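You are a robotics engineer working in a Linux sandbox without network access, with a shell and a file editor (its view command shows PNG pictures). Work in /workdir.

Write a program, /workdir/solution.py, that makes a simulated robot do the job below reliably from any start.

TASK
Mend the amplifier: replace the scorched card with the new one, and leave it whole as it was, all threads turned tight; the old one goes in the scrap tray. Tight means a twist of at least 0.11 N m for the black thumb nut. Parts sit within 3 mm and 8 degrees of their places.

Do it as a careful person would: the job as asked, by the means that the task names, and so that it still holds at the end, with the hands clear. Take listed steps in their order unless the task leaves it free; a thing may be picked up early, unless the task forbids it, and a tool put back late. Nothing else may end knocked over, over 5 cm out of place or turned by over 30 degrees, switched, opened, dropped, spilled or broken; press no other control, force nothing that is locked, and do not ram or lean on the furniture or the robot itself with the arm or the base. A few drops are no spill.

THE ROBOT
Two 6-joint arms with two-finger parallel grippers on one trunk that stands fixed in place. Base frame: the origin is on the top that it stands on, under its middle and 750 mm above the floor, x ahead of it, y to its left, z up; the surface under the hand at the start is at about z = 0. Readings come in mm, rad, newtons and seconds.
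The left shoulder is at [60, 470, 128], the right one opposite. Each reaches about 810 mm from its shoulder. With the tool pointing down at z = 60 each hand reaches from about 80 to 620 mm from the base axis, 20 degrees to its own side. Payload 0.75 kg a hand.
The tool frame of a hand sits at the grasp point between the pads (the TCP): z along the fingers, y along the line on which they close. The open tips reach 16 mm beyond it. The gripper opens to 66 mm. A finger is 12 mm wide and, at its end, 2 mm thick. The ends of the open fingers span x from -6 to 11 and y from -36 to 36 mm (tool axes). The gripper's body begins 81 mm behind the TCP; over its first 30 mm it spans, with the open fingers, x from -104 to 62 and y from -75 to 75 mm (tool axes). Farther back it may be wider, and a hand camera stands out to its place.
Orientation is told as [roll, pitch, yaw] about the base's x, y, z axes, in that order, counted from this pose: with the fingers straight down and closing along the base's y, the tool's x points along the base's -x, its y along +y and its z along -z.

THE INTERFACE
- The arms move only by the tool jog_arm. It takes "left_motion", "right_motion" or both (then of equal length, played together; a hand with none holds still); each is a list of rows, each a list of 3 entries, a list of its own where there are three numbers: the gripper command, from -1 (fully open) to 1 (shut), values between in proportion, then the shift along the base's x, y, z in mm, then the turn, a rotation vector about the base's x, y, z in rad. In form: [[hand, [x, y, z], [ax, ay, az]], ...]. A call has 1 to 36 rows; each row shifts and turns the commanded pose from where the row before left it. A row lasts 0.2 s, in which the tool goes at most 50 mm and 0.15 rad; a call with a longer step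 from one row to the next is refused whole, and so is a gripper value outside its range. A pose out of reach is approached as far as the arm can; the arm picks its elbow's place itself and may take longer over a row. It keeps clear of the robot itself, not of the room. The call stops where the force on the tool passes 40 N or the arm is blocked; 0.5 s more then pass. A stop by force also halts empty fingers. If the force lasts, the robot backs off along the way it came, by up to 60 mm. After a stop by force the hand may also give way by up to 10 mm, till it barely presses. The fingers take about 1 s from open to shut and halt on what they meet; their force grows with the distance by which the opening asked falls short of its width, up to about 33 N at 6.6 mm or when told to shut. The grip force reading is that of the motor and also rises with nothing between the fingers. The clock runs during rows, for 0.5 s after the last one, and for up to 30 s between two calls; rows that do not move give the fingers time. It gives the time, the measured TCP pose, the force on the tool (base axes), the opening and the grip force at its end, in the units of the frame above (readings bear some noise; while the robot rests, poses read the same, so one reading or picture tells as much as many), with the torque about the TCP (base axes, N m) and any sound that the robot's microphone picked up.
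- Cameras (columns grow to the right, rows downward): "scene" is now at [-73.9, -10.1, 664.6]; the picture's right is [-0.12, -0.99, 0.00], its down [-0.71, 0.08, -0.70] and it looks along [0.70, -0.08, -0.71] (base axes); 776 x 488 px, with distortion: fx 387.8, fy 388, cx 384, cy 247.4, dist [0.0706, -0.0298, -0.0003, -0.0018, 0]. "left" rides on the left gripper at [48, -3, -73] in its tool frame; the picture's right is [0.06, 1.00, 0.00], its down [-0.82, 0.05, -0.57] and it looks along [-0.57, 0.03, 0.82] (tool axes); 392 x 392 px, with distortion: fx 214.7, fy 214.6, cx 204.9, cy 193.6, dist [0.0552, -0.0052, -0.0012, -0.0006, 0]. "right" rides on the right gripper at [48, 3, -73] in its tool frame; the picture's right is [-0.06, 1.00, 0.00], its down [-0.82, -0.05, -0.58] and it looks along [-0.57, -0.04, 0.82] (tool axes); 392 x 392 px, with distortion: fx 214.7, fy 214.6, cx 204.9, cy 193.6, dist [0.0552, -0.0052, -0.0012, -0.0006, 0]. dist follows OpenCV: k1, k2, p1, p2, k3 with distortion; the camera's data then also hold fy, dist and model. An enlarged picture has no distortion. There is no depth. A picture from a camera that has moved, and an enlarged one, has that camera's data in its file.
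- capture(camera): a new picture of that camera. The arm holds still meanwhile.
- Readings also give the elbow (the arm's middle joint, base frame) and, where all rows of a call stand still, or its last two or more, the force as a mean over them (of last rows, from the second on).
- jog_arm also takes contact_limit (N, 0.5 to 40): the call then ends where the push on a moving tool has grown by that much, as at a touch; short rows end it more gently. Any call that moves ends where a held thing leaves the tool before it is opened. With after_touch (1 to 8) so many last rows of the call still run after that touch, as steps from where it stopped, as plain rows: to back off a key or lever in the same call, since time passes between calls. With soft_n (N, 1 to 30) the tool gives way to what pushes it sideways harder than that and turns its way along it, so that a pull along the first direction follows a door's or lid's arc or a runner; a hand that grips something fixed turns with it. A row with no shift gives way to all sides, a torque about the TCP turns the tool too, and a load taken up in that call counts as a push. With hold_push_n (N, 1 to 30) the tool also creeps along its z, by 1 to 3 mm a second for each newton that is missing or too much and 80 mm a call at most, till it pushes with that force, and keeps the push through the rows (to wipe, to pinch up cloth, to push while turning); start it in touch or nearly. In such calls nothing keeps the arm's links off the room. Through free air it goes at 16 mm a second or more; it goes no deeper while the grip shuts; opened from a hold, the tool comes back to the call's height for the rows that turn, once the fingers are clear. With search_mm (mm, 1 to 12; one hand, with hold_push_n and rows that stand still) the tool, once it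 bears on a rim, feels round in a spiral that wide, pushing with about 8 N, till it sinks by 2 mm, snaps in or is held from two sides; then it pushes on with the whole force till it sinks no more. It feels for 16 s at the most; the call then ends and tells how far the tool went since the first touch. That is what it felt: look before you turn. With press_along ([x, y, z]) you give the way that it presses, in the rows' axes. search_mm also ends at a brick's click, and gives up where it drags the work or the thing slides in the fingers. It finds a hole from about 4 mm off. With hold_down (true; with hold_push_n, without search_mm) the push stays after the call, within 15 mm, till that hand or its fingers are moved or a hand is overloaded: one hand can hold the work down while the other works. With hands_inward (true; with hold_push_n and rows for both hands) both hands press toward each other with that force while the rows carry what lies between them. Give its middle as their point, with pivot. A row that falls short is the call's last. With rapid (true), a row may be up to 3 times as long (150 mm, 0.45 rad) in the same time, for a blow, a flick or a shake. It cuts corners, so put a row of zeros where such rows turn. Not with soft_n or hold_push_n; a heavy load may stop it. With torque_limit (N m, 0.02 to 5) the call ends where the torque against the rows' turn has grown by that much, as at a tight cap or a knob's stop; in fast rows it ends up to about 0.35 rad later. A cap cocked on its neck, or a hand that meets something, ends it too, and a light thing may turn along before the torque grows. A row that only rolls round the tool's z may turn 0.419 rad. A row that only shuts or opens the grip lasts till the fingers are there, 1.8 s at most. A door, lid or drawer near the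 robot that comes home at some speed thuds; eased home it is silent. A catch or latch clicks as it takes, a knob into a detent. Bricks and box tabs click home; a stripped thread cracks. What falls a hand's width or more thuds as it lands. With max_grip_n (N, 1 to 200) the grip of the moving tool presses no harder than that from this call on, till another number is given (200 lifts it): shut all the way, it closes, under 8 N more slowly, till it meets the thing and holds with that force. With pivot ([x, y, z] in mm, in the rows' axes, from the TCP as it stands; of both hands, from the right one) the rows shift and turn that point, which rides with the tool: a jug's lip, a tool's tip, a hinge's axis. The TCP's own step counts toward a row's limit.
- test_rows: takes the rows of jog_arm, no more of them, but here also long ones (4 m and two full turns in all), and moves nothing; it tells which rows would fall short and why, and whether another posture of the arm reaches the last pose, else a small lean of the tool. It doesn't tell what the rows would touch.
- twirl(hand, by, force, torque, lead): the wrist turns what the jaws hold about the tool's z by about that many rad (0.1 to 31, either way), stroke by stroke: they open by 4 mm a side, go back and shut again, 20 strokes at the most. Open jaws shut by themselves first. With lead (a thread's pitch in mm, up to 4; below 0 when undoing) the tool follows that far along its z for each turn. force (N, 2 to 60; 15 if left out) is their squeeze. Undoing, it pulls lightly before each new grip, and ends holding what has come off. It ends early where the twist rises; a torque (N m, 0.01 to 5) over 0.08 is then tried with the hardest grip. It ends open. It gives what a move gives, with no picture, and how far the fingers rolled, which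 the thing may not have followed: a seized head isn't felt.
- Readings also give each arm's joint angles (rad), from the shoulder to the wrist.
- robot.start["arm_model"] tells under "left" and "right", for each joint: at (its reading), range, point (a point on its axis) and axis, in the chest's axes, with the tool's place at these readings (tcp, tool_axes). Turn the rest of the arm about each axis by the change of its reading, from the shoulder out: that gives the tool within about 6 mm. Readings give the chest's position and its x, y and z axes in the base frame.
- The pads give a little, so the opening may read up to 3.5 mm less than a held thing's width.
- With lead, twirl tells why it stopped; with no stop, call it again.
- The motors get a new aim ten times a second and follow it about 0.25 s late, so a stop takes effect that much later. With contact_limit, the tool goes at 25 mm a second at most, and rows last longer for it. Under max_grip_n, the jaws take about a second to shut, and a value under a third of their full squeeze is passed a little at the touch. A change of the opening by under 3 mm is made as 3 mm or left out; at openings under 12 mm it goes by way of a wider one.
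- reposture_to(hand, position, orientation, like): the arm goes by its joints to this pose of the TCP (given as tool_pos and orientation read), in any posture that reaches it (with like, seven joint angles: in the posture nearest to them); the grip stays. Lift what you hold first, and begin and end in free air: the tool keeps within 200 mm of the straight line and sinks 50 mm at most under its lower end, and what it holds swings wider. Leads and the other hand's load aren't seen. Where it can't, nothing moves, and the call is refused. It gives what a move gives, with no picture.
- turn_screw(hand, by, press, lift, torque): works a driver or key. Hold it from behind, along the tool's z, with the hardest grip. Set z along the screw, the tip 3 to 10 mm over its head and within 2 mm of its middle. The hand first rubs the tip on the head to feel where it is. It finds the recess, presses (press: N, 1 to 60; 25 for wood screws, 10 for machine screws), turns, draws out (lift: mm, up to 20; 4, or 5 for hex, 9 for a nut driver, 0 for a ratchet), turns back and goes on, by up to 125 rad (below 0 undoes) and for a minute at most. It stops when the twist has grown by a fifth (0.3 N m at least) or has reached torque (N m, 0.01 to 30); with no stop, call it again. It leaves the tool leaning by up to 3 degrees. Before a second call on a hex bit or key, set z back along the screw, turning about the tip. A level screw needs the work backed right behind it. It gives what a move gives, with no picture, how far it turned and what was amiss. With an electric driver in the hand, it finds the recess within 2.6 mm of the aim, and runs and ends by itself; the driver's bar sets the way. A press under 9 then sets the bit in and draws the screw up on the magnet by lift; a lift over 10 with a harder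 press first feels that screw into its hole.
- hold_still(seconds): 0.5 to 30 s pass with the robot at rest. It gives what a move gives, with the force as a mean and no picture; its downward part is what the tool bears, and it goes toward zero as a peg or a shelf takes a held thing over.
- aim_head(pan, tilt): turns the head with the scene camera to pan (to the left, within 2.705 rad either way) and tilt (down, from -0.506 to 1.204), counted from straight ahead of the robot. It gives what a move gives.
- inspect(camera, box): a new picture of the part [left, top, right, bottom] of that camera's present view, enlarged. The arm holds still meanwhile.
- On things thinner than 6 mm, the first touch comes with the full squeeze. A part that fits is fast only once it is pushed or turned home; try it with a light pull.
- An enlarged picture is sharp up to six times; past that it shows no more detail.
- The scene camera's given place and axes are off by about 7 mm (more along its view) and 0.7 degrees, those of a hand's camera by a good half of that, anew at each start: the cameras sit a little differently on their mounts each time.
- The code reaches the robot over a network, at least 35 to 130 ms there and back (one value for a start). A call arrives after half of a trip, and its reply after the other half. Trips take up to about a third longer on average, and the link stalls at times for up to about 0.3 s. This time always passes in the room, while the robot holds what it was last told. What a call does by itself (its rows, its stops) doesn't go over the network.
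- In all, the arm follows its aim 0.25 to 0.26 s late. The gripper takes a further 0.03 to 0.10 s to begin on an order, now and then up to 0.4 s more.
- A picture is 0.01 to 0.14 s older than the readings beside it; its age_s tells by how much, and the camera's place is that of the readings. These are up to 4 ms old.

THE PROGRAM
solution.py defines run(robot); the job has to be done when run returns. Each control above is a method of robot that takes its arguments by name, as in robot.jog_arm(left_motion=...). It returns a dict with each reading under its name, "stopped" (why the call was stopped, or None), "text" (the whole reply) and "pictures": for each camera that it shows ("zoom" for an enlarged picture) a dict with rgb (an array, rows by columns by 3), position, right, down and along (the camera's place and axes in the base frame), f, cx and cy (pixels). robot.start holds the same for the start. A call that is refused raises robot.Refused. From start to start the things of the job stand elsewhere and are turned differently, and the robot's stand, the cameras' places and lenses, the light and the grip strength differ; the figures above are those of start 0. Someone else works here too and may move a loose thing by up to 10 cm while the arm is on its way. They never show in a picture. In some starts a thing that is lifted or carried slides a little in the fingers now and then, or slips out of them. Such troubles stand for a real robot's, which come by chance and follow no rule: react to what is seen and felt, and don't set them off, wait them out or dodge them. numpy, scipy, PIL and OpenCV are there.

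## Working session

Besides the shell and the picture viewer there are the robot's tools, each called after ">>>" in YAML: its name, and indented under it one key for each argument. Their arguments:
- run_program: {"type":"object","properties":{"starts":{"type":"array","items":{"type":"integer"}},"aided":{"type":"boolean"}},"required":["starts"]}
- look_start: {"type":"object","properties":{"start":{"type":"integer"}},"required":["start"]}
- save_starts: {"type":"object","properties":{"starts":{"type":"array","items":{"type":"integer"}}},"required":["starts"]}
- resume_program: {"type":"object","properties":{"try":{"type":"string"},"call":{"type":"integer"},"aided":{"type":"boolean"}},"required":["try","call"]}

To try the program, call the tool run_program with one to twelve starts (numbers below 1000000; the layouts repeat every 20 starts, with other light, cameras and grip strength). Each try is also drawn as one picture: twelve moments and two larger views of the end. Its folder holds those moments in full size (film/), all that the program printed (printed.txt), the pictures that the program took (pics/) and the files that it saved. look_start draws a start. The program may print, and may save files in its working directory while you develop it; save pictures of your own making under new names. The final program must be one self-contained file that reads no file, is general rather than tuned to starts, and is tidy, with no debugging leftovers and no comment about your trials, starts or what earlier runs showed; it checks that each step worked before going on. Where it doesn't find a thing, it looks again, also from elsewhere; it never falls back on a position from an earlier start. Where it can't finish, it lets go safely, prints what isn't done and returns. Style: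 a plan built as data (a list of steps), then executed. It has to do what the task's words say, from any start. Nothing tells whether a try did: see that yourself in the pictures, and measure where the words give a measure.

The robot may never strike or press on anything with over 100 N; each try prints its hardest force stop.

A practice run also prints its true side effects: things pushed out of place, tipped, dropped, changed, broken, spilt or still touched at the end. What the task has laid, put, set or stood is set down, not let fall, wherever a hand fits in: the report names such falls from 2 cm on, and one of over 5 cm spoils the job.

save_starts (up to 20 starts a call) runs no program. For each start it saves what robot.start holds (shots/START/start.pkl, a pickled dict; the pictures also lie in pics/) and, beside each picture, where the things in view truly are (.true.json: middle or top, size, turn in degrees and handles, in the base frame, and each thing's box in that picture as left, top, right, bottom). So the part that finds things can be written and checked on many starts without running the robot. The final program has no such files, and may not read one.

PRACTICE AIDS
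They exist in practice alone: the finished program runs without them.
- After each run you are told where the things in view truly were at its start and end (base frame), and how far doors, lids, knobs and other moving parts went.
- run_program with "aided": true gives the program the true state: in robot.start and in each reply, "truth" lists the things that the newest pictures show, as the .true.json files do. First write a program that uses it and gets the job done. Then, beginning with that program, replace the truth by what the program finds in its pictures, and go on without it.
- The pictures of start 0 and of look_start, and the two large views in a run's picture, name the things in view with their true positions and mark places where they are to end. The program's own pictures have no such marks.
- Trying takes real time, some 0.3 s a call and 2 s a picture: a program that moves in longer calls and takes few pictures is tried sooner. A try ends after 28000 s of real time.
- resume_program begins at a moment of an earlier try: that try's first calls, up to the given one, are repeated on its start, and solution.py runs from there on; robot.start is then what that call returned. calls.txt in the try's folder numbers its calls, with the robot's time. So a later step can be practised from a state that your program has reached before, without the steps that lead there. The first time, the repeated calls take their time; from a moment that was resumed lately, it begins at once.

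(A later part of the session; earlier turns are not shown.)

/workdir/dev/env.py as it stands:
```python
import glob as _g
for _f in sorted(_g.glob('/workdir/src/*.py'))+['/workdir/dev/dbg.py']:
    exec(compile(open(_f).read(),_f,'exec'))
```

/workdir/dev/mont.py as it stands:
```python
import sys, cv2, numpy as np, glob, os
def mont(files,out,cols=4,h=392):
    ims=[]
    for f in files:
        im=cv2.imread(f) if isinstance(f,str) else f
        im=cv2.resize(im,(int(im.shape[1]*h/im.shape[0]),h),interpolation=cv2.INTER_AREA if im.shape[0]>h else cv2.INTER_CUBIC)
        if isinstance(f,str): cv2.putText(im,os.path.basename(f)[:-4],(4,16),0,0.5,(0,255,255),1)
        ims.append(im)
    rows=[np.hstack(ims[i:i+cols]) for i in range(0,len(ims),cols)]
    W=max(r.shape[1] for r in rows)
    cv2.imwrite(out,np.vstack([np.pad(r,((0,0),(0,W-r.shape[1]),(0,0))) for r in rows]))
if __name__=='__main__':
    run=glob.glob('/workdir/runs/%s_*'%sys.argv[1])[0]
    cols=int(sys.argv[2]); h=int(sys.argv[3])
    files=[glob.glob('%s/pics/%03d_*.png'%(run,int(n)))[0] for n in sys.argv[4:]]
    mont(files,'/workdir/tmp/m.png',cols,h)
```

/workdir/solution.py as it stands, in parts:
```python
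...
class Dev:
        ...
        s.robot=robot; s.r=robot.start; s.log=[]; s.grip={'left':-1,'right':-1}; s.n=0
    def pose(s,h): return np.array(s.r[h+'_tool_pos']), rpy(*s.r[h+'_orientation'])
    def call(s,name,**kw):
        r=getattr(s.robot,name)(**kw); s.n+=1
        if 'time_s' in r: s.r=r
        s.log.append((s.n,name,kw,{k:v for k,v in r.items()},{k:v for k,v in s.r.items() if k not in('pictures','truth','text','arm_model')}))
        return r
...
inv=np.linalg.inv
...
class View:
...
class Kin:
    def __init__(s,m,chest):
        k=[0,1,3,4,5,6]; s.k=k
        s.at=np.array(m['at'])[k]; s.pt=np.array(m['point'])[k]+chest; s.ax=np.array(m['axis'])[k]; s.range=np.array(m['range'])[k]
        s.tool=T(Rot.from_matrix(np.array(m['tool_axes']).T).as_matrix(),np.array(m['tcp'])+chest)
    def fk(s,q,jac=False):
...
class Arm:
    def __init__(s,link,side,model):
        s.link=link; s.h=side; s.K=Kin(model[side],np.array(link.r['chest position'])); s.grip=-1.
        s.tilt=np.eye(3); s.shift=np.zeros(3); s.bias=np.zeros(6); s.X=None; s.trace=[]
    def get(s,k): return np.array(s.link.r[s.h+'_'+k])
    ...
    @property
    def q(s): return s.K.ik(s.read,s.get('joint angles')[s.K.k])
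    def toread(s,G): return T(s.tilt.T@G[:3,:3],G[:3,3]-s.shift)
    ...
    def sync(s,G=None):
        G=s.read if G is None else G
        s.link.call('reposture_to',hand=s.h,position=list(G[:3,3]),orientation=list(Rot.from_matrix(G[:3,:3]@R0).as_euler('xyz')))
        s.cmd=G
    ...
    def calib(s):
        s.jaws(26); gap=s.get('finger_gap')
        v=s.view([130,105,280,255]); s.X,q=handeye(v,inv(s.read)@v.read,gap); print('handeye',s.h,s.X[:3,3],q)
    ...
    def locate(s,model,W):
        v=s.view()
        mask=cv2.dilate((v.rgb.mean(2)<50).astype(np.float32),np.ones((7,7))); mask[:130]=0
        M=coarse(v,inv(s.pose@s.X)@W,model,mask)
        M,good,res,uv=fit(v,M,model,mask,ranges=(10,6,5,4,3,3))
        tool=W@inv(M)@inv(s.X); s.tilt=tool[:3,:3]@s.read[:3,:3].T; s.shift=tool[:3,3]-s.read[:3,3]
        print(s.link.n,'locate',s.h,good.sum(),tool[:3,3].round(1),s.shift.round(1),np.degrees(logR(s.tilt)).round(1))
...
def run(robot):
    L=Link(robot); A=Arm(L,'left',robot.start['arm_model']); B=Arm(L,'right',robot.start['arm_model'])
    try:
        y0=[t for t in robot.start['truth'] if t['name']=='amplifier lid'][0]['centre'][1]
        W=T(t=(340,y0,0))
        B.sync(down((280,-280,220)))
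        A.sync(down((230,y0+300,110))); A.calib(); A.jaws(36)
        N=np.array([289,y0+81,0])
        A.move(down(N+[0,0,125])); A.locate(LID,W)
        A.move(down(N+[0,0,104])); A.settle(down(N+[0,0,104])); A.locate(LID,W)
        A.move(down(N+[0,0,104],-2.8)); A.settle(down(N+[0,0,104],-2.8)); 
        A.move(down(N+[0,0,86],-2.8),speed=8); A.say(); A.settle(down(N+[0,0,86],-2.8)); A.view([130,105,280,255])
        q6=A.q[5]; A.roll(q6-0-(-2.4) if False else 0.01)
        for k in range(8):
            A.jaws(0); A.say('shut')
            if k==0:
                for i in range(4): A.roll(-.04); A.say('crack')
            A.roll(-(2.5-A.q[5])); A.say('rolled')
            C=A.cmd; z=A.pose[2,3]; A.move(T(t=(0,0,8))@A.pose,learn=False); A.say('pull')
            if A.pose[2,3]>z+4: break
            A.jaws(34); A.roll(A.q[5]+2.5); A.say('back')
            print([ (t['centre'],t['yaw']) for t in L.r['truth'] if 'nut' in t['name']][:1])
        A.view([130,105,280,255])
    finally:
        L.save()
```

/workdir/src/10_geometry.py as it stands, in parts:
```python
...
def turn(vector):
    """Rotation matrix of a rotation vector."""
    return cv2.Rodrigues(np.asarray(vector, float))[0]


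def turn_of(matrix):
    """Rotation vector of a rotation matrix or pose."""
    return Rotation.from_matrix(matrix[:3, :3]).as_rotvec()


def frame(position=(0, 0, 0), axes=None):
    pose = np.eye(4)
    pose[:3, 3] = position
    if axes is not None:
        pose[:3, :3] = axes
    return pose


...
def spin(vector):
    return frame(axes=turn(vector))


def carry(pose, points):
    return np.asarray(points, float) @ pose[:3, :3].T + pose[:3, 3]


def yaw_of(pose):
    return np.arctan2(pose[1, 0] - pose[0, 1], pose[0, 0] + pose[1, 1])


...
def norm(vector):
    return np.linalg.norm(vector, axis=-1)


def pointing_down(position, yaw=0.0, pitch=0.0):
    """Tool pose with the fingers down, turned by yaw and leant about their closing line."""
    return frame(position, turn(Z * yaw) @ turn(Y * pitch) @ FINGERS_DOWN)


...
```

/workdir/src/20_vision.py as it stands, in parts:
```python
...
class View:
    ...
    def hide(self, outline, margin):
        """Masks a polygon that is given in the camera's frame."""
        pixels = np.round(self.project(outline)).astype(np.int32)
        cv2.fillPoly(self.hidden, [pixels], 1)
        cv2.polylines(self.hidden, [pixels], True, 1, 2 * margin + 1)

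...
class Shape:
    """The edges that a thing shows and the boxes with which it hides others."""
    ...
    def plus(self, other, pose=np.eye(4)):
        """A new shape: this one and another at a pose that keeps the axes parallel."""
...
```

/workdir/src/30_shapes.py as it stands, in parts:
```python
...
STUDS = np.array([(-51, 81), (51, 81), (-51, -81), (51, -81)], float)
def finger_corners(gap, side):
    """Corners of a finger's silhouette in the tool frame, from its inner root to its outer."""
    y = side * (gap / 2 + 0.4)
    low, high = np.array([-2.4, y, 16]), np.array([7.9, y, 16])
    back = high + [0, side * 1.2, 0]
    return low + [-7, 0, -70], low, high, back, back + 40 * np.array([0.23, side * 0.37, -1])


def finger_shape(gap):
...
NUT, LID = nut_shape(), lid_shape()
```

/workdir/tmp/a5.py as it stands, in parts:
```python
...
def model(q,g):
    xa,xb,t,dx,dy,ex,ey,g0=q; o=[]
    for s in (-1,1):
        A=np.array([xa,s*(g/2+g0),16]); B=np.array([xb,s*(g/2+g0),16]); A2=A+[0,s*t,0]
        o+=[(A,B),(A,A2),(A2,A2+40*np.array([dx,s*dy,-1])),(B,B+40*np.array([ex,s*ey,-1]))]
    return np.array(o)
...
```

```bash
cd /workdir && python3 - <<'EOF'
s=open('src/30_shapes.py').read()
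s=s.replace("""    y = side * (gap / 2 + 0.4)
    low, high = np.array([-2.4, y, 16]), np.array([7.9, y, 16])
    back = high + [0, side * 1.2, 0]
    return low + [-7, 0, -70], low, high, back, back + 40 * np.array([0.23, side * 0.37, -1])
""","""    y = side * (gap / 2 + 0.3)
    low, high = np.array([-2.6, y, 16]), np.array([7.7, y, 16])
    back = high + [0, side * 1.2, 0]
    return low + [-15.5, side * 1.5, -70], low, high, back, back + [8.9, side * 15.6, -40]
""")
open('src/30_shapes.py','w').write(s)
EOF
cat > src/40_arm.py <<'EOF'
# ---------------------------------------------------------------------- arms

JOINTS = [0, 1, 3, 4, 5, 6]
DEAD_BAND = np.array([5, 11, 5.5, 3, 4, 5]) * 1e-3   # by which friction holds each joint back
JITTER = np.array([1.3, 2, 2.2, 1.8, 2.2, 2]) * 1e-3  # by which a joint that moves lands off
FINE = (0.5, 0.5, 0.8, 0.012, 0.012, 0.012)
ROUGH = (1.5, 1.5, 1.5, 0.025, 0.025, 0.025)


class Trouble(Exception):
    """A step has not worked as it should."""


class Link:
    """The robot, and its newest readings."""

    def __init__(self, robot):
        self.robot, self.readings = robot, robot.start

    def call(self, control, **arguments):
        reply = getattr(self.robot, control)(**arguments)
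        if "time_s" in reply:
            self.readings = reply
        return reply

    def view(self, camera, box=None):
        if box is None:
            return View(self.call("capture", camera=camera)["pictures"][camera])
        box = [int(round(edge)) for edge in box]
        return View(self.call("inspect", camera=camera, box=box)["pictures"]["zoom"])


class Chain:
    """Kinematics of one arm."""

    def __init__(self, model, chest):
        self.zero = np.array(model["at"])[JOINTS]
        self.points = np.array(model["point"])[JOINTS] + chest
        self.axes = np.array(model["axis"])[JOINTS]
        self.axes /= norm(self.axes)[:, None]
        self.limits = np.array(model["range"])[JOINTS]
        axes = Rotation.from_matrix(np.array(model["tool_axes"]).T).as_matrix()
        self.tool = frame(np.array(model["tcp"]) + chest, axes)

    def forward(self, joints):
        """The tool's pose and its Jacobian."""
        pose, axes, points = np.eye(4), [], []
        for axis, point, angle in zip(self.axes, self.points, joints - self.zero):
            axes.append(pose[:3, :3] @ axis)
            points.append(carry(pose, point))
            step = turn(axis * angle)
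            pose = pose @ frame(point - step @ point, step)
        pose = pose @ self.tool
        return pose, np.vstack([np.cross(axes, pose[:3, 3] - np.array(points)).T, np.array(axes).T])

    def inverse(self, goal, joints):
        """The joint angles, near the given ones, that bring the tool to the goal."""
        joints, lever = np.array(joints, float), np.array([1, 1, 1, 200, 200, 200])
        for _ in range(40):
            pose, jacobian = self.forward(joints)
            miss = np.r_[goal[:3, 3] - pose[:3, 3], turn_of(goal @ inv(pose))] * lever
            if norm(miss) < 0.01:
                break
            jacobian = jacobian * lever[:, None]
            step = np.linalg.solve(jacobian.T @ jacobian + 20 * np.eye(6), jacobian.T @ miss)
            joints += step / max(1, abs(step).max() / 0.4)
        return joints


class Arm:
    """One arm. Poses are true ones: the readings, corrected by what its camera has shown."""

    def __init__(self, link, side):
        self.link, self.side, self.sign = link, side, 1 if side == "left" else -1
        start = link.robot.start
        self.chain = Chain(start["arm_model"][side], np.array(start["chest position"]))
        self.mount = inv(self.reading) @ View(start["pictures"][side]).pose
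        self.twist, self.shift = np.eye(3), np.zeros(3)
        self.command, self.bias, self.grip = self.reading, np.zeros(6), -1.0

    def read(self, name):
        return np.array(self.link.readings[f"{self.side}_{name}"])

    @property
    def reading(self):
        axes = Rotation.from_euler("xyz", self.read("orientation")).as_matrix() @ FINGERS_DOWN
        return frame(self.read("tool_pos"), axes)

    @property
    def pose(self):
        reading = self.reading
        return frame(reading[:3, 3] + self.shift, self.twist @ reading[:3, :3])

    @property
    def joints(self):
        return self.chain.inverse(self.reading, self.read("joint angles")[JOINTS])

    @property
    def gap(self):
        return float(self.read("finger_gap"))

    def as_read(self, pose):
        return frame(pose[:3, 3] - self.shift, self.twist.T @ pose[:3, :3])

    def correct(self, pose):
        """Takes note of where the tool truly is."""
        self.twist = pose[:3, :3] @ self.reading[:3, :3].T
        self.shift = pose[:3, 3] - self.reading[:3, 3]

    def sag(self, joints):
        """By how much the command must lead the joints to bear the arm's weight."""
        radius = norm(self.chain.forward(joints)[0][:2, 3] - self.chain.points[0, :2])
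        return self.bias + np.array([0, -0.07 * (radius - 200), -9, 0, 0, 0]) * 1e-3

    def order(self, joints, way=0):
        """The command that holds the joints there, or brings them there moving that way."""
        return self.chain.forward(joints + self.sag(joints) + way * DEAD_BAND)[0]

    def strain(self):
        """How far each joint is from where its command would leave it."""
        joints = self.joints
        return self.chain.inverse(self.command, joints) - joints - self.sag(joints)

    def reposture(self, pose):
        """Goes to a pose through free air, and so learns the command anew."""
        self.command = self.as_read(pose)
        angles = Rotation.from_matrix(self.command[:3, :3] @ FINGERS_DOWN).as_euler("xyz")
        self.link.call("reposture_to", hand=self.side, position=self.command[:3, 3].tolist(),
                       orientation=angles.tolist())

    def play(self, commands, **options):
        rows = []
        for command in commands:
            rows.append([self.grip, (command[:3, 3] - self.command[:3, 3]).tolist(),
                         turn_of(command @ inv(self.command)).tolist()])
            self.command = command
        for first in range(0, len(rows), 36):
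            reply = self.link.call("jog_arm", **{f"{self.side}_motion": rows[first:first + 36]},
                                   **options)
            if reply["stopped"]:
                return reply["stopped"]
        return None

    def learn(self, before, way):
        """Adapts the sag to how the joints have followed a move through free air."""
        strain, moved = self.strain(), way * (self.joints - before) > 0.0015
        self.bias += np.where(moved, 0.6 * (strain - way * DEAD_BAND),
                              0.7 * (strain - np.clip(strain, -DEAD_BAND, DEAD_BAND)))

    def move(self, goal, pace=25.0, free=True):
        """A straight line at about pace mm a row, with each joint's friction allowed for."""
        start, end = self.reading, self.as_read(goal)
        shift, swing = end[:3, 3] - start[:3, 3], turn_of(end @ inv(start))
        count = int(max(1, np.ceil(norm(shift) / pace), np.ceil(norm(swing) / 0.11)))
        joints = before = self.joints
        commands = []
        for part in np.arange(1, count + 1) / count:
            ahead = self.chain.inverse(frame(start[:3, 3] + shift * part,
                                             turn(swing * part) @ start[:3, :3]), joints)
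            way = np.sign(ahead - joints) * (abs(ahead - joints) * count > 0.003)
            commands.append(self.order(ahead, way))
            joints = ahead
        stopped = self.play(commands + commands[-1:])
        if free and not stopped:
            self.learn(before, way)

    def settle(self, goal, tolerance=FINE, tries=8):
        """Nudges as few joints as will do until the tool is within tolerance of the goal."""
        end, scale = self.as_read(goal), 1 / np.array(tolerance)
        for attempt in range(tries + 1):
            reading, joints = self.reading, self.joints
            miss = scale * np.r_[end[:3, 3] - reading[:3, 3], turn_of(end @ inv(reading))]
            if miss @ miss < 2 or attempt == tries:
                return miss @ miss
            jacobian, choices = self.chain.forward(joints)[1] * scale[:, None], []
            for used in list(itertools.product((0, 1), repeat=6))[1:]:
                columns = jacobian * used
                step = np.linalg.lstsq(columns, miss, rcond=None)[0] * used
                choices.append((np.sum((miss - columns @ step) ** 2)
                                + np.sum((columns * JITTER) ** 2) / 2, step))
            step = min(choices, key=lambda choice: choice[0])[1]
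            self.play([self.order(joints + step, np.sign(step))] * 2)
            self.learn(joints, np.sign(step))

    def jaws(self, gap, **options):
        """Opens or shuts the fingers with the joints at ease."""
        self.grip = float(np.clip(1 - gap / 33, -1, 1))
        self.play([self.order(self.joints)], **options)
        self.play([self.command])

    def roll(self, angle, rate=0.4, **options):
        """Turns the last joint alone."""
        count, start = int(np.ceil(abs(angle) / rate)), self.command
        return self.play([start @ spin(Z * angle * k / count) for k in range(1, count + 1)],
                         **options)

    def view(self, box=None):
        """A picture of the hand's camera, with the fingers masked and the true pose."""
        view = self.link.view(self.side, box)
        view.pose = self.pose @ self.mount
        for side in (-1, 1):
            corners = finger_corners(self.gap, side)
            outline = [*corners, corners[-1] + side * 90 * Y, corners[0] + side * 90 * Y]
            view.hide(carry(inv(self.mount), outline), round(view.focal[0] / 90))
        return view

    def calibrate(self):
        """Finds the camera's place on the hand from where it sees the fingertips."""
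        self.jaws(30)
        view = self.link.view(self.side, (130, 105, 280, 255))
        fit = locate([view], finger_shape(self.gap), inv(self.mount),
                     (4.5, 4.5, 4.5, 0.003, 0.003, 0.003), (0, 0, 10))
        if fit.share < 0.6:
            raise Trouble("the fingertips don't stand out in the picture")
        self.mount = inv(fit.pose)


EOF
cat > dev/dev.py <<'EOF'
import pickle
np.set_printoptions(precision=2,suppress=True,linewidth=200)
_call=Link.call
LOG=[]
def _logged(self,control,**kw):
    r=_call(self,control,**kw)
    LOG.append((len(LOG)+1,control,kw,dict(r),{k:v for k,v in self.readings.items() if k not in('pictures','truth','text','arm_model')}))
    if r.get('stopped'): print(len(LOG),'STOPPED',r['stopped'])
    for k in r:
        if 'sound' in k or 'heard' in k: print(len(LOG),'SOUND',k,r[k])
    return r
Link.call=_logged
_view=Arm.view
def _view2(self,box=None):
    v=_view(self,box); LOG[-1][3].update(cam=v.pose.copy(),mount=self.mount.copy(),gap=self.gap,side=self.side); return v
Arm.view=_view2
def say(a,t=''):
    print(len(LOG),t,'t',a.link.readings['time_s'],a.pose[:3,3].round(1),'q6',a.joints[5].round(2),'gap',a.gap,a.read('grip_force'),'F',a.read('force'),a.read('moment'),'e',(a.strain()*1e3).round(0))
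def truth(a,name):
    return [(t['centre'],t['yaw'],t['tilt']) for t in a.link.readings.get('truth',[]) if name in t['name']]
def savelog(robot): pickle.dump((robot.start,LOG),open('log.pkl','wb'))
CLOSED=Shape().plus(LID,frame((0,0,63)))
for _s in STUDS: CLOSED=CLOSED.plus(NUT,frame((*_s,66)))
def fix(a,shape,W,doubt=(5,5,3,.04,.04,.04),z=70,quiet=False):
    v=a.view(); piv=carry(inv(W),a.pose[:3,3]); piv[2]=z
    f=locate([v],shape,inv(v.pose)@W,doubt,piv); a.correct(W@inv(f.pose)@inv(a.mount))
    if not quiet: print(len(LOG),'fix',round(f.matched),round(f.share,2),a.pose[:3,3].round(1),a.shift.round(1),np.degrees(turn_of(a.twist)).round(1))
EOF
cat > dev/e6.py <<'EOF'
def run(robot):
    L=Link(robot); A=Arm(L,'left'); B=Arm(L,'right')
    try:
        y0=[t for t in robot.start['truth'] if t['name']=='amplifier lid'][0]['centre'][1]
        W=frame((340,y0,0))
        B.reposture(pointing_down((280,-280,220)))
        A.reposture(pointing_down((230,y0+300,110))); A.calibrate(); A.jaws(20)
        N=np.array([365,y0+45,0])
        A.move(pointing_down(N+[0,0,125])); fix(A,CLOSED,W)
        A.move(pointing_down(N+[0,0,95])); fix(A,CLOSED,W)
        A.settle(pointing_down(N+[0,0,90])); say(A)
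        sh,tw=A.shift.copy(),A.twist.copy()
        q=A.joints; z=90
        for i in range(10):
            z-=3; q1=A.chain.inverse(A.as_read(pointing_down(N+[0,0,z])),q); A.play([A.order(q1,np.sign(q1-q)*(abs(q1-q)>.001))]*2); q=q1; say(A,str(z))
            if i in (2,5,8): fix(A,CLOSED,W); A.shift,A.twist=sh.copy(),tw.copy()
            if A.read('force')[2]>30: break
        A.move(pointing_down(N+[0,0,125]),free=False); fix(A,CLOSED,W)
    finally:
        savelog(robot)
EOF
cat src/*.py dev/dev.py dev/e6.py > solution.py
```

```text
(no output)
```

>>> run_program:
  starts: [5]
  aided: true

```text
start 5: the program crashed; ended at 23 s after 26 calls; force stops 0; side effects: ps lid is still touched; picture: runs/009_start5/film.png
truly, at the start (base frame, mm): amplifier lid middle [340.0, 20.0, 76.0], turned -90.0 degrees; new card middle [315.0, 237.0, 14.0], turned -171.0 degrees; black thumb nut middle [289.0, 101.0, 73.0], turned -90.0 degrees; black thumb nut middle [391.0, 101.0, 73.0], turned -90.0 degrees; black thumb nut middle [289.0, -61.0, 73.0], turned -90.0 degrees; black thumb nut middle [391.0, -61.0, 73.0], turned -90.0 degrees; scrap top [390.0, -250.0, 9.0], turned -90.0 degrees; bench amplifier middle [335.0, 20.0, 40.0], turned -90.0 degrees; scrap tray middle [390.0, -250.0, 16.0], turned -90.0 degrees; repair tray middle [330.0, 20.0, 7.0], turned -90.0 degrees; amplifier leaflet middle [597.0, -117.0, 133.0], turned -86.0 degrees; team t-shirt middle [602.0, 262.0, 44.0], its own corners (two of the hem, then the upper outer ends) [[509.0, 255.0, 3.0], [612.0, 281.0, 2.0], [521.0, 138.0, 12.0], [534.0, 322.0, 1.0]], the middle of its top edge [711.0, 231.0, 4.0], 12% lying open
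truly, at the end (base frame, mm): amplifier lid middle [340.0, 20.0, 76.0], turned -90.0 degrees; new card middle [315.0, 237.0, 14.0], turned -171.0 degrees; black thumb nut middle [289.0, 101.0, 73.0], turned -90.0 degrees; black thumb nut middle [289.0, -61.0, 73.0], turned -90.0 degrees; black thumb nut middle [391.0, -61.0, 73.0], turned -90.0 degrees; scrap top [390.0, -250.0, 9.0], turned -90.0 degrees; bench amplifier middle [335.0, 20.0, 40.0], turned -90.0 degrees; repair tray middle [330.0, 20.0, 7.0], turned -90.0 degrees; scrap tray middle [390.0, -250.0, 16.0], turned -90.0 degrees; amplifier leaflet middle [597.0, -117.0, 133.0], turned -86.0 degrees; team t-shirt middle [602.0, 262.0, 44.0], its own corners (two of the hem, then the upper outer ends) [[509.0, 255.0, 3.0], [612.0, 281.0, 2.0], [521.0, 138.0, 12.0], [534.0, 322.0, 1.0]], the middle of its top edge [711.0, 231.0, 4.0], 12% lying open
 64.6  88.3] q6 0.97 gap 20.1 0.0 F [-5.2  6.5 -1.3] [-0.02 -0.1   0.1 ] e [ -1.  16. -10.  -1.   7.  -2.]
14 84 t 14.5 [364.3  64.2  85.8] q6 0.97 gap 20.1 0.1 F [ 0.2 -0.5  3.2] [0.09 0.13 0.04] e [-1. 14.  6. -4. -4.  4.]
15 81 t 15.4 [364.4  64.3  83.1] q6 0.97 gap 20.1 0.1 F [ 0.4 -0.5  3.5] [0.08 0.1  0.06] e [-1. 17.  3. -3. -1.  4.]
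16 fix 103 0.92 [364.3  64.3  82.8] [ 1.   1.3 -2.2] [ 1.2 -0.7 -3.3]
17 78 t 16.7 [364.4  63.9  80.8] q6 0.97 gap 20.1 0.0 F [-0.5  1.4  5.8] [0.16 0.11 0.03] e [-1. 16.  6. -3. -4.  3.]
18 75 t 17.7 [364.5  63.7  80.8] q6 0.97 gap 20.4 1.5 F [ 2.7 -5.2 11.2] [0.36 0.18 0.06] e [ -1.  18.  13.  -3. -13.   3.]
19 72 t 18.6 [364.4  63.6  80.8] q6 0.97 gap 20.4 1.7 F [ 2.4 -3.5 13.9] [0.42 0.21 0.02] e [ -1.  23.  14.  -3. -15.   3.]
20 fix 102 0.93 [364.5  63.9  80.5] [ 1.2  1.6 -2.2] [ 1.2 -0.7 -3.3]
21 69 t 19.9 [364.4  63.6  80.8] q6 0.97 gap 20.7 2.4 F [ 0.8 -1.  17.1] [0.53 0.3  0.08] e [ -1.  28.  16.  -4. -19.   3.]
22 66 t 20.9 [364.4  63.6  80.9] q6 0.97 gap 20.7 1.9 F [ 0.7 -0.3 19.5] [0.52 0.35 0.02] e [ -1.  37.  12.  -4. -16.   3.]
23 63 t 21.9 [364.4  63.6  80.9] q6 0.97 gap 20.7 2.7 F [-0.5  0.5 20.2] [0.61 0.35 0.03] e [ -1.  41.  15.  -3. -21.   2.]
24 fix 103 0.94 [364.4  63.9  80.7] [ 1.1  1.6 -2.1] [ 1.1 -0.7 -3.3]
25 60 t 23.2 [364.4  63.5  80.9] q6 0.97 gap 21.0 4.0 F [-0.6  1.4 24.6] [0.75 0.43 0.  ] e [ -2.  46.  17.  -2. -25.   2.]
Traceback (most recent call last):
  File "solution.py", line 625, in run
    A.move(pointing_down(N+[0,0,125]),free=False); fix(A,CLOSED,W)
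    ~~~~~~^^^^^^^^^^^^^^^^^^^^^^^^^^^^^^^^^^^^^^^
  File "solution.py", line 526, in move
    stopped = self.play(commands + commands[-1:])
  File "solution.py", line 501, in play
    reply = self.link.call("jog_arm", **{f"{self.side}_motion": rows[first:first + 36]},
  File "solution.py", line 586, in _logged
    r=_call(self,control,**kw)
  File "solution.py", line 384, in call
    reply = getattr(self.robot, control)(**arguments)
Refused: row 1 steps farther than a row can; nothing moved
```

```bash
cd /workdir
python3 - <<'EOF'
s=open('/workdir/src/40_arm.py').read()
s=s.replace("""        rows = []
        for command in commands:
            rows.append([self.grip, (command[:3, 3] - self.command[:3, 3]).tolist(),
                         turn_of(command @ inv(self.command)).tolist()])
            self.command = command
""","""        rows = []
        for command in commands:
            shift, swing = command[:3, 3] - self.command[:3, 3], turn_of(command @ inv(self.command))
            rolling = norm(shift) < 1e-6 and norm(np.cross(swing, command[:3, 2])) < 1e-6
            parts = int(max(norm(shift) / 45, norm(swing) / (0.41 if rolling else 0.145))) + 1
            rows += [[self.grip, (shift / parts).tolist(), (swing / parts).tolist()]] * parts
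            self.command = command
""")
open('/workdir/src/40_arm.py','w').write(s)
EOF
cat > dev/e7.py <<'EOF'
def run(robot):
    L=Link(robot); A=Arm(L,'left'); B=Arm(L,'right')
    try:
        y0=[t for t in robot.start['truth'] if t['name']=='amplifier lid'][0]['centre'][1]
        W=frame((340,y0,0))
        B.reposture(pointing_down((280,-280,220)))
        A.reposture(pointing_down((230,y0+300,110))); A.calibrate(); A.jaws(36)
        N=np.array([289,y0+81,0])
        A.move(pointing_down(N+[0,0,125])); fix(A,CLOSED,W)
        A.move(pointing_down(N+[0,0,105])); fix(A,CLOSED,W); A.view((150,100,260,210))
        A.roll(A.joints[5]+2.8); yaw=yaw_of(A.pose@frame(axes=FINGERS_DOWN))
        A.move(pointing_down(N+[0,0,85],yaw),pace=8); say(A); print(A.settle(pointing_down(N+[0,0,85],yaw))); say(A)
        for k in range(9):
            A.jaws(0)
            if k==0: say(A,'shut')
            A.roll(-(2.8-A.joints[5])); say(A,'rolled')
            A.jaws(36); A.view((150,100,260,210))
            print(truth(A,'nut')[:1])
            A.roll(A.joints[5]+2.8)
            A.settle(pointing_down(N+[0,0,85+min(k+1,5)*.9],yaw),ROUGH)
    finally:
        savelog(robot)
EOF
cat src/*.py dev/dev.py dev/e7.py > solution.py
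```

```text
(no output)
```

>>> run_program:
  starts: [5]
  aided: true

```text
start 5: the program ran to its end; ended at 123 s after 91 calls; force stops 0; side effects: none; picture: runs/010_start5/film.png
truly, at the start (base frame, mm): amplifier lid middle [340.0, 20.0, 76.0], turned -90.0 degrees; new card middle [315.0, 237.0, 14.0], turned -171.0 degrees; black thumb nut middle [289.0, 101.0, 73.0], turned -90.0 degrees; black thumb nut middle [391.0, 101.0, 73.0], turned -90.0 degrees; black thumb nut middle [289.0, -61.0, 73.0], turned -90.0 degrees; black thumb nut middle [391.0, -61.0, 73.0], turned -90.0 degrees; scrap top [390.0, -250.0, 9.0], turned -90.0 degrees; bench amplifier middle [335.0, 20.0, 40.0], turned -90.0 degrees; scrap tray middle [390.0, -250.0, 16.0], turned -90.0 degrees; repair tray middle [330.0, 20.0, 7.0], turned -90.0 degrees; amplifier leaflet middle [597.0, -117.0, 133.0], turned -86.0 degrees; team t-shirt middle [602.0, 262.0, 44.0], its own corners (two of the hem, then the upper outer ends) [[509.0, 255.0, 3.0], [612.0, 281.0, 2.0], [521.0, 138.0, 12.0], [534.0, 322.0, 1.0]], the middle of its top edge [711.0, 231.0, 4.0], 12% lying open
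truly, at the end (base frame, mm): amplifier lid middle [340.0, 20.0, 76.0], turned -90.0 degrees; new card middle [315.0, 237.0, 14.0], turned -171.0 degrees; black thumb nut middle [289.0, 101.0, 78.0], turned -104.0 degrees; black thumb nut middle [391.0, 101.0, 73.0], turned -90.0 degrees; black thumb nut middle [289.0, -61.0, 73.0], turned -90.0 degrees; black thumb nut middle [391.0, -61.0, 73.0], turned -90.0 degrees; scrap top [390.0, -250.0, 9.0], turned -90.0 degrees; bench amplifier middle [335.0, 20.0, 40.0], turned -90.0 degrees; repair tray middle [330.0, 20.0, 7.0], turned -90.0 degrees; scrap tray middle [390.0, -250.0, 16.0], turned -90.0 degrees; team t-shirt middle [602.0, 262.0, 44.0], its own corners (two of the hem, then the upper outer ends) [[509.0, 255.0, 3.0], [612.0, 281.0, 2.0], [521.0, 138.0, 12.0], [534.0, 322.0, 1.0]], the middle of its top edge [711.0, 231.0, 4.0], 12% lying open; amplifier leaflet middle [597.0, -117.0, 133.0], turned -86.0 degrees
9 fix 130 0.75 [290.5 104.4 124.2] [ 1.4  1.1 -1. ] [ 1.5 -0.2 -3.4]
11 fix 133 0.73 [288.7 100.4 105.5] [ 0.9  1.5 -1.3] [ 1.1 -0.5 -3.4]
14  t 16.2 [289.5  99.4  84.5] q6 -2.77 gap 36.0 0.1 F [ 0.3 -0.6  3.1] [ 0.07  0.1  -0.08] e [-2. 11.  5.  2. -0. -3.]
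1.203488335238875
21  t 22.9 [288.7 101.   84.4] q6 -2.77 gap 36.0 0.0 F [ 1.2 -0.4 -3.5] [ 0.11  0.03 -0.07] e [ -0. -12.   1.   0.  -5.  -0.]
23 shut t 24.5 [288.8 100.1  84.5] q6 -2.77 gap 20.4 33.4 F [-2.6  4.9  0.3] [-0.22  0.03 -0.04] e [-1. -1.  2. -0.  1. -1.]
24 rolled t 27.8 [288.1 100.1  85.2] q6 2.79 gap 20.4 32.7 F [0.6 1.5 0. ] [ 0.09  0.2  -0.06] e [-2.  1.  1.  0.  1.  8.]
[([289.0, 101.0, 74.0], -130.0, 0)]
32 rolled t 38.6 [288.3 100.5  86.2] q6 2.79 gap 20.7 32.9 F [-3.4  6.8 -0.4] [-0.07  0.14 -0.07] e [ 0.  2. -1. -0. -1.  3.]
[([289.0, 101.0, 74.0], -172.0, 0)]
40 rolled t 50.6 [288.3  99.4  87.9] q6 2.78 gap 20.4 33.2 F [ 0.8 -2.  -0.1] [ 0.17  0.19 -0.13] e [ 1.  2. -1. -3.  2. 13.]
[([289.0, 101.0, 75.0], 145.0, 0)]
48 rolled t 61.4 [288.6  99.2  89.1] q6 2.78 gap 20.7 32.9 F [-2.6  3.4 -0.1] [ 0.02  0.3  -0.08] e [-2.  2. -1. -1.  3. 10.]
[([289.0, 101.0, 76.0], 106.0, 0)]
56 rolled t 72.9 [288.9  98.5  90. ] q6 2.78 gap 20.4 33.3 F [ 1.6 -3.2  1.1] [ 0.11  0.22 -0.07] e [-3.  2. -1. -3.  7.  9.]
[([289.0, 101.0, 77.0], 60.0, 0)]
64 rolled t 83.8 [288.3 100.1  90.6] q6 2.79 gap 20.4 33.1 F [-1.8  3.9 -0.7] [ 0.03  0.15 -0.08] e [-1.  3. -1. -3.  2. 10.]
[([289.0, 101.0, 77.0], 20.0, 0)]
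72 rolled t 95.2 [288.5 100.9  91.2] q6 2.78 gap 20.7 32.8 F [-0.7  1.3  0.6] [-0.12 -0.05 -0.05] e [ 1.  1.  0. -1. -4. 12.]
[([289.0, 101.0, 78.0], -21.0, 0)]
80 rolled t 107.0 [288.5 100.8  90.5] q6 2.79 gap 20.4 33.1 F [-2.8  1.3  0. ] [-0.11 -0.1  -0.1 ] e [-1. -1.  0.  1. -1. 15.]
[([289.0, 101.0, 78.0], -63.0, 0)]
87 rolled t 117.5 [288.6 100.5  90.6] q6 2.8 gap 20.7 33.1 F [ 2.2 -3.6  0.5] [-0.02  0.13 -0.07] e [-1. -1.  2. -1.  1.  9.]
[([289.0, 101.0, 78.0], -104.0, 0)]
```

```bash
cd /workdir; head -c 1200 runs/010*/printed.txt;  python3 - <<'EOF'
import sys,glob; sys.path.insert(0,'dev')
from mont import mont
mont(sorted(glob.glob('runs/010_start5/pics/*zoom.png'))[1:],'tmp/m.png',5,300)
EOF
```

```text
9 fix 130 0.75 [290.5 104.4 124.2] [ 1.4  1.1 -1. ] [ 1.5 -0.2 -3.4]
11 fix 133 0.73 [288.7 100.4 105.5] [ 0.9  1.5 -1.3] [ 1.1 -0.5 -3.4]
14  t 16.2 [289.5  99.4  84.5] q6 -2.77 gap 36.0 0.1 F [ 0.3 -0.6  3.1] [ 0.07  0.1  -0.08] e [-2. 11.  5.  2. -0. -3.]
1.203488335238875
21  t 22.9 [288.7 101.   84.4] q6 -2.77 gap 36.0 0.0 F [ 1.2 -0.4 -3.5] [ 0.11  0.03 -0.07] e [ -0. -12.   1.   0.  -5.  -0.]
23 shut t 24.5 [288.8 100.1  84.5] q6 -2.77 gap 20.4 33.4 F [-2.6  4.9  0.3] [-0.22  0.03 -0.04] e [-1. -1.  2. -0.  1. -1.]
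24 rolled t 27.8 [288.1 100.1  85.2] q6 2.79 gap 20.4 32.7 F [0.6 1.5 0. ] [ 0.09  0.2  -0.06] e [-2.  1.  1.  0.  1.  8.]
[([289.0, 101.0, 74.0], -130.0, 0)]
32 rolled t 38.6 [288.3 100.5  86.2] q6 2.79 gap 20.7 32.9 F [-3.4  6.8 -0.4] [-0.07  0.14 -0.07] e [ 0.  2. -1. -0. -1.  3.]
[([289.0, 101.0, 74.0], -172.0, 0)]
40 rolled t 50.6 [288.3  99.4  87.9] q6 2.78 gap 20.4 33.2 F [ 0.8 -2.  -0.1] [ 0.17  0.19 -0.13] e [ 1.  2. -1. -3.  2. 13.]
[([289.0, 101.0, 75.0], 145.0, 0)]
48 rolled t 61.4 [288.6  99.2  89.1] q6 2.78 gap 20.7 32.9 F [-2.6  3.4 -0.1] [ 0.02  0.3  -0.08] e [-2.  2. -1. -1.  3. 10.]
[([289.0, 101.0, 76.0], 106.0, 0)]
56 rolled t 72.9 [288.9  98.5
```

View /workdir/tmp/m.png

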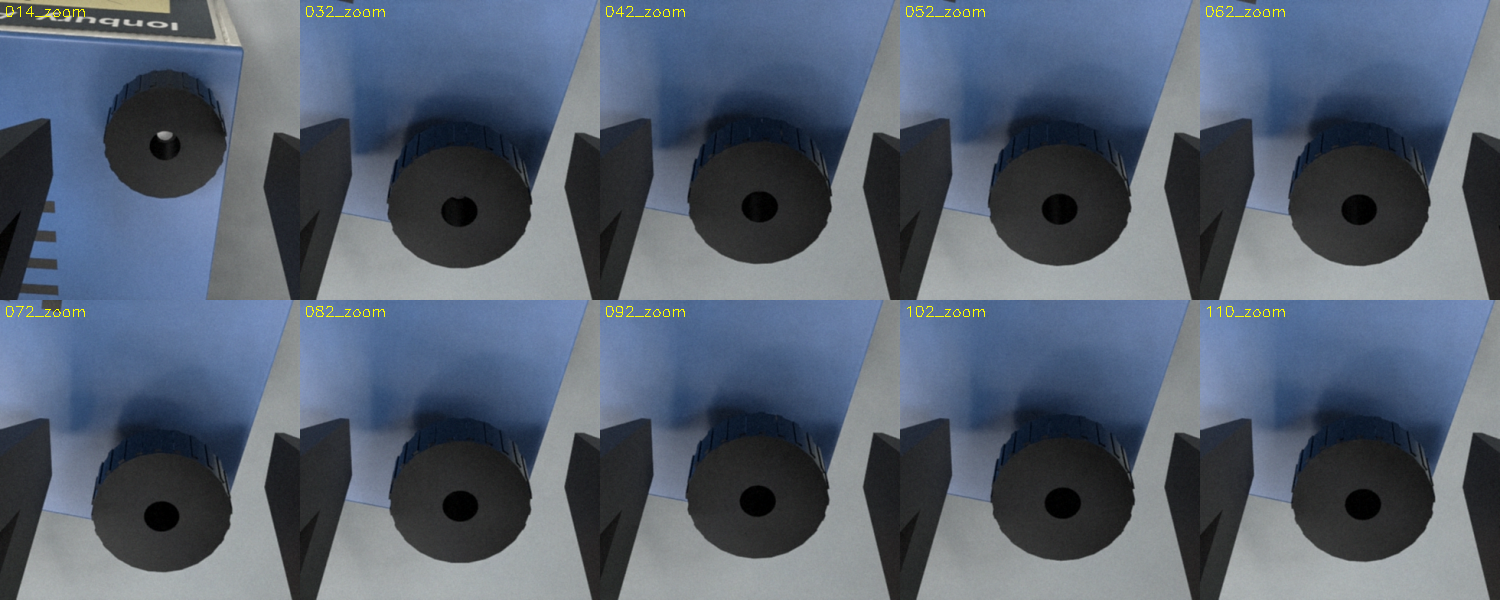

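```bash
cd /workdir; ls; ls src dev runs; wc -l src/*.py dev/*.py
```

```text
dev
pics
runs
shots
solution.py
src
start0
tmp
dev:
an.py
arm0.py
base.py
dbg.py
dev.py
e1.py
e2.py
e3.py
e4.py
e5.py
e6.py
e7.py
env.py
fit0.py
kin.py
mont.py
proto.py

runs:
002_start5
003_start5
004_start5
005_start5
005_start6
005_start7
006_start5
007_start5
007_start6
008_start5
009_start5
010_start5

src:
00_head.py
10_geometry.py
20_vision.py
30_shapes.py
40_arm.py
   10 src/00_head.py
   70 src/10_geometry.py
  242 src/20_vision.py
   41 src/30_shapes.py
  219 src/40_arm.py
   42 dev/an.py
   94 dev/arm0.py
   29 dev/base.py
   22 dev/dbg.py
   27 dev/dev.py
   19 dev/e1.py
   22 dev/e2.py
   21 dev/e3.py
   18 dev/e4.py
   25 dev/e5.py
   20 dev/e6.py
   22 dev/e7.py
    3 dev/env.py
  106 dev/fit0.py
   19 dev/kin.py
   16 dev/mont.py
   23 dev/proto.py
 1110 total
```

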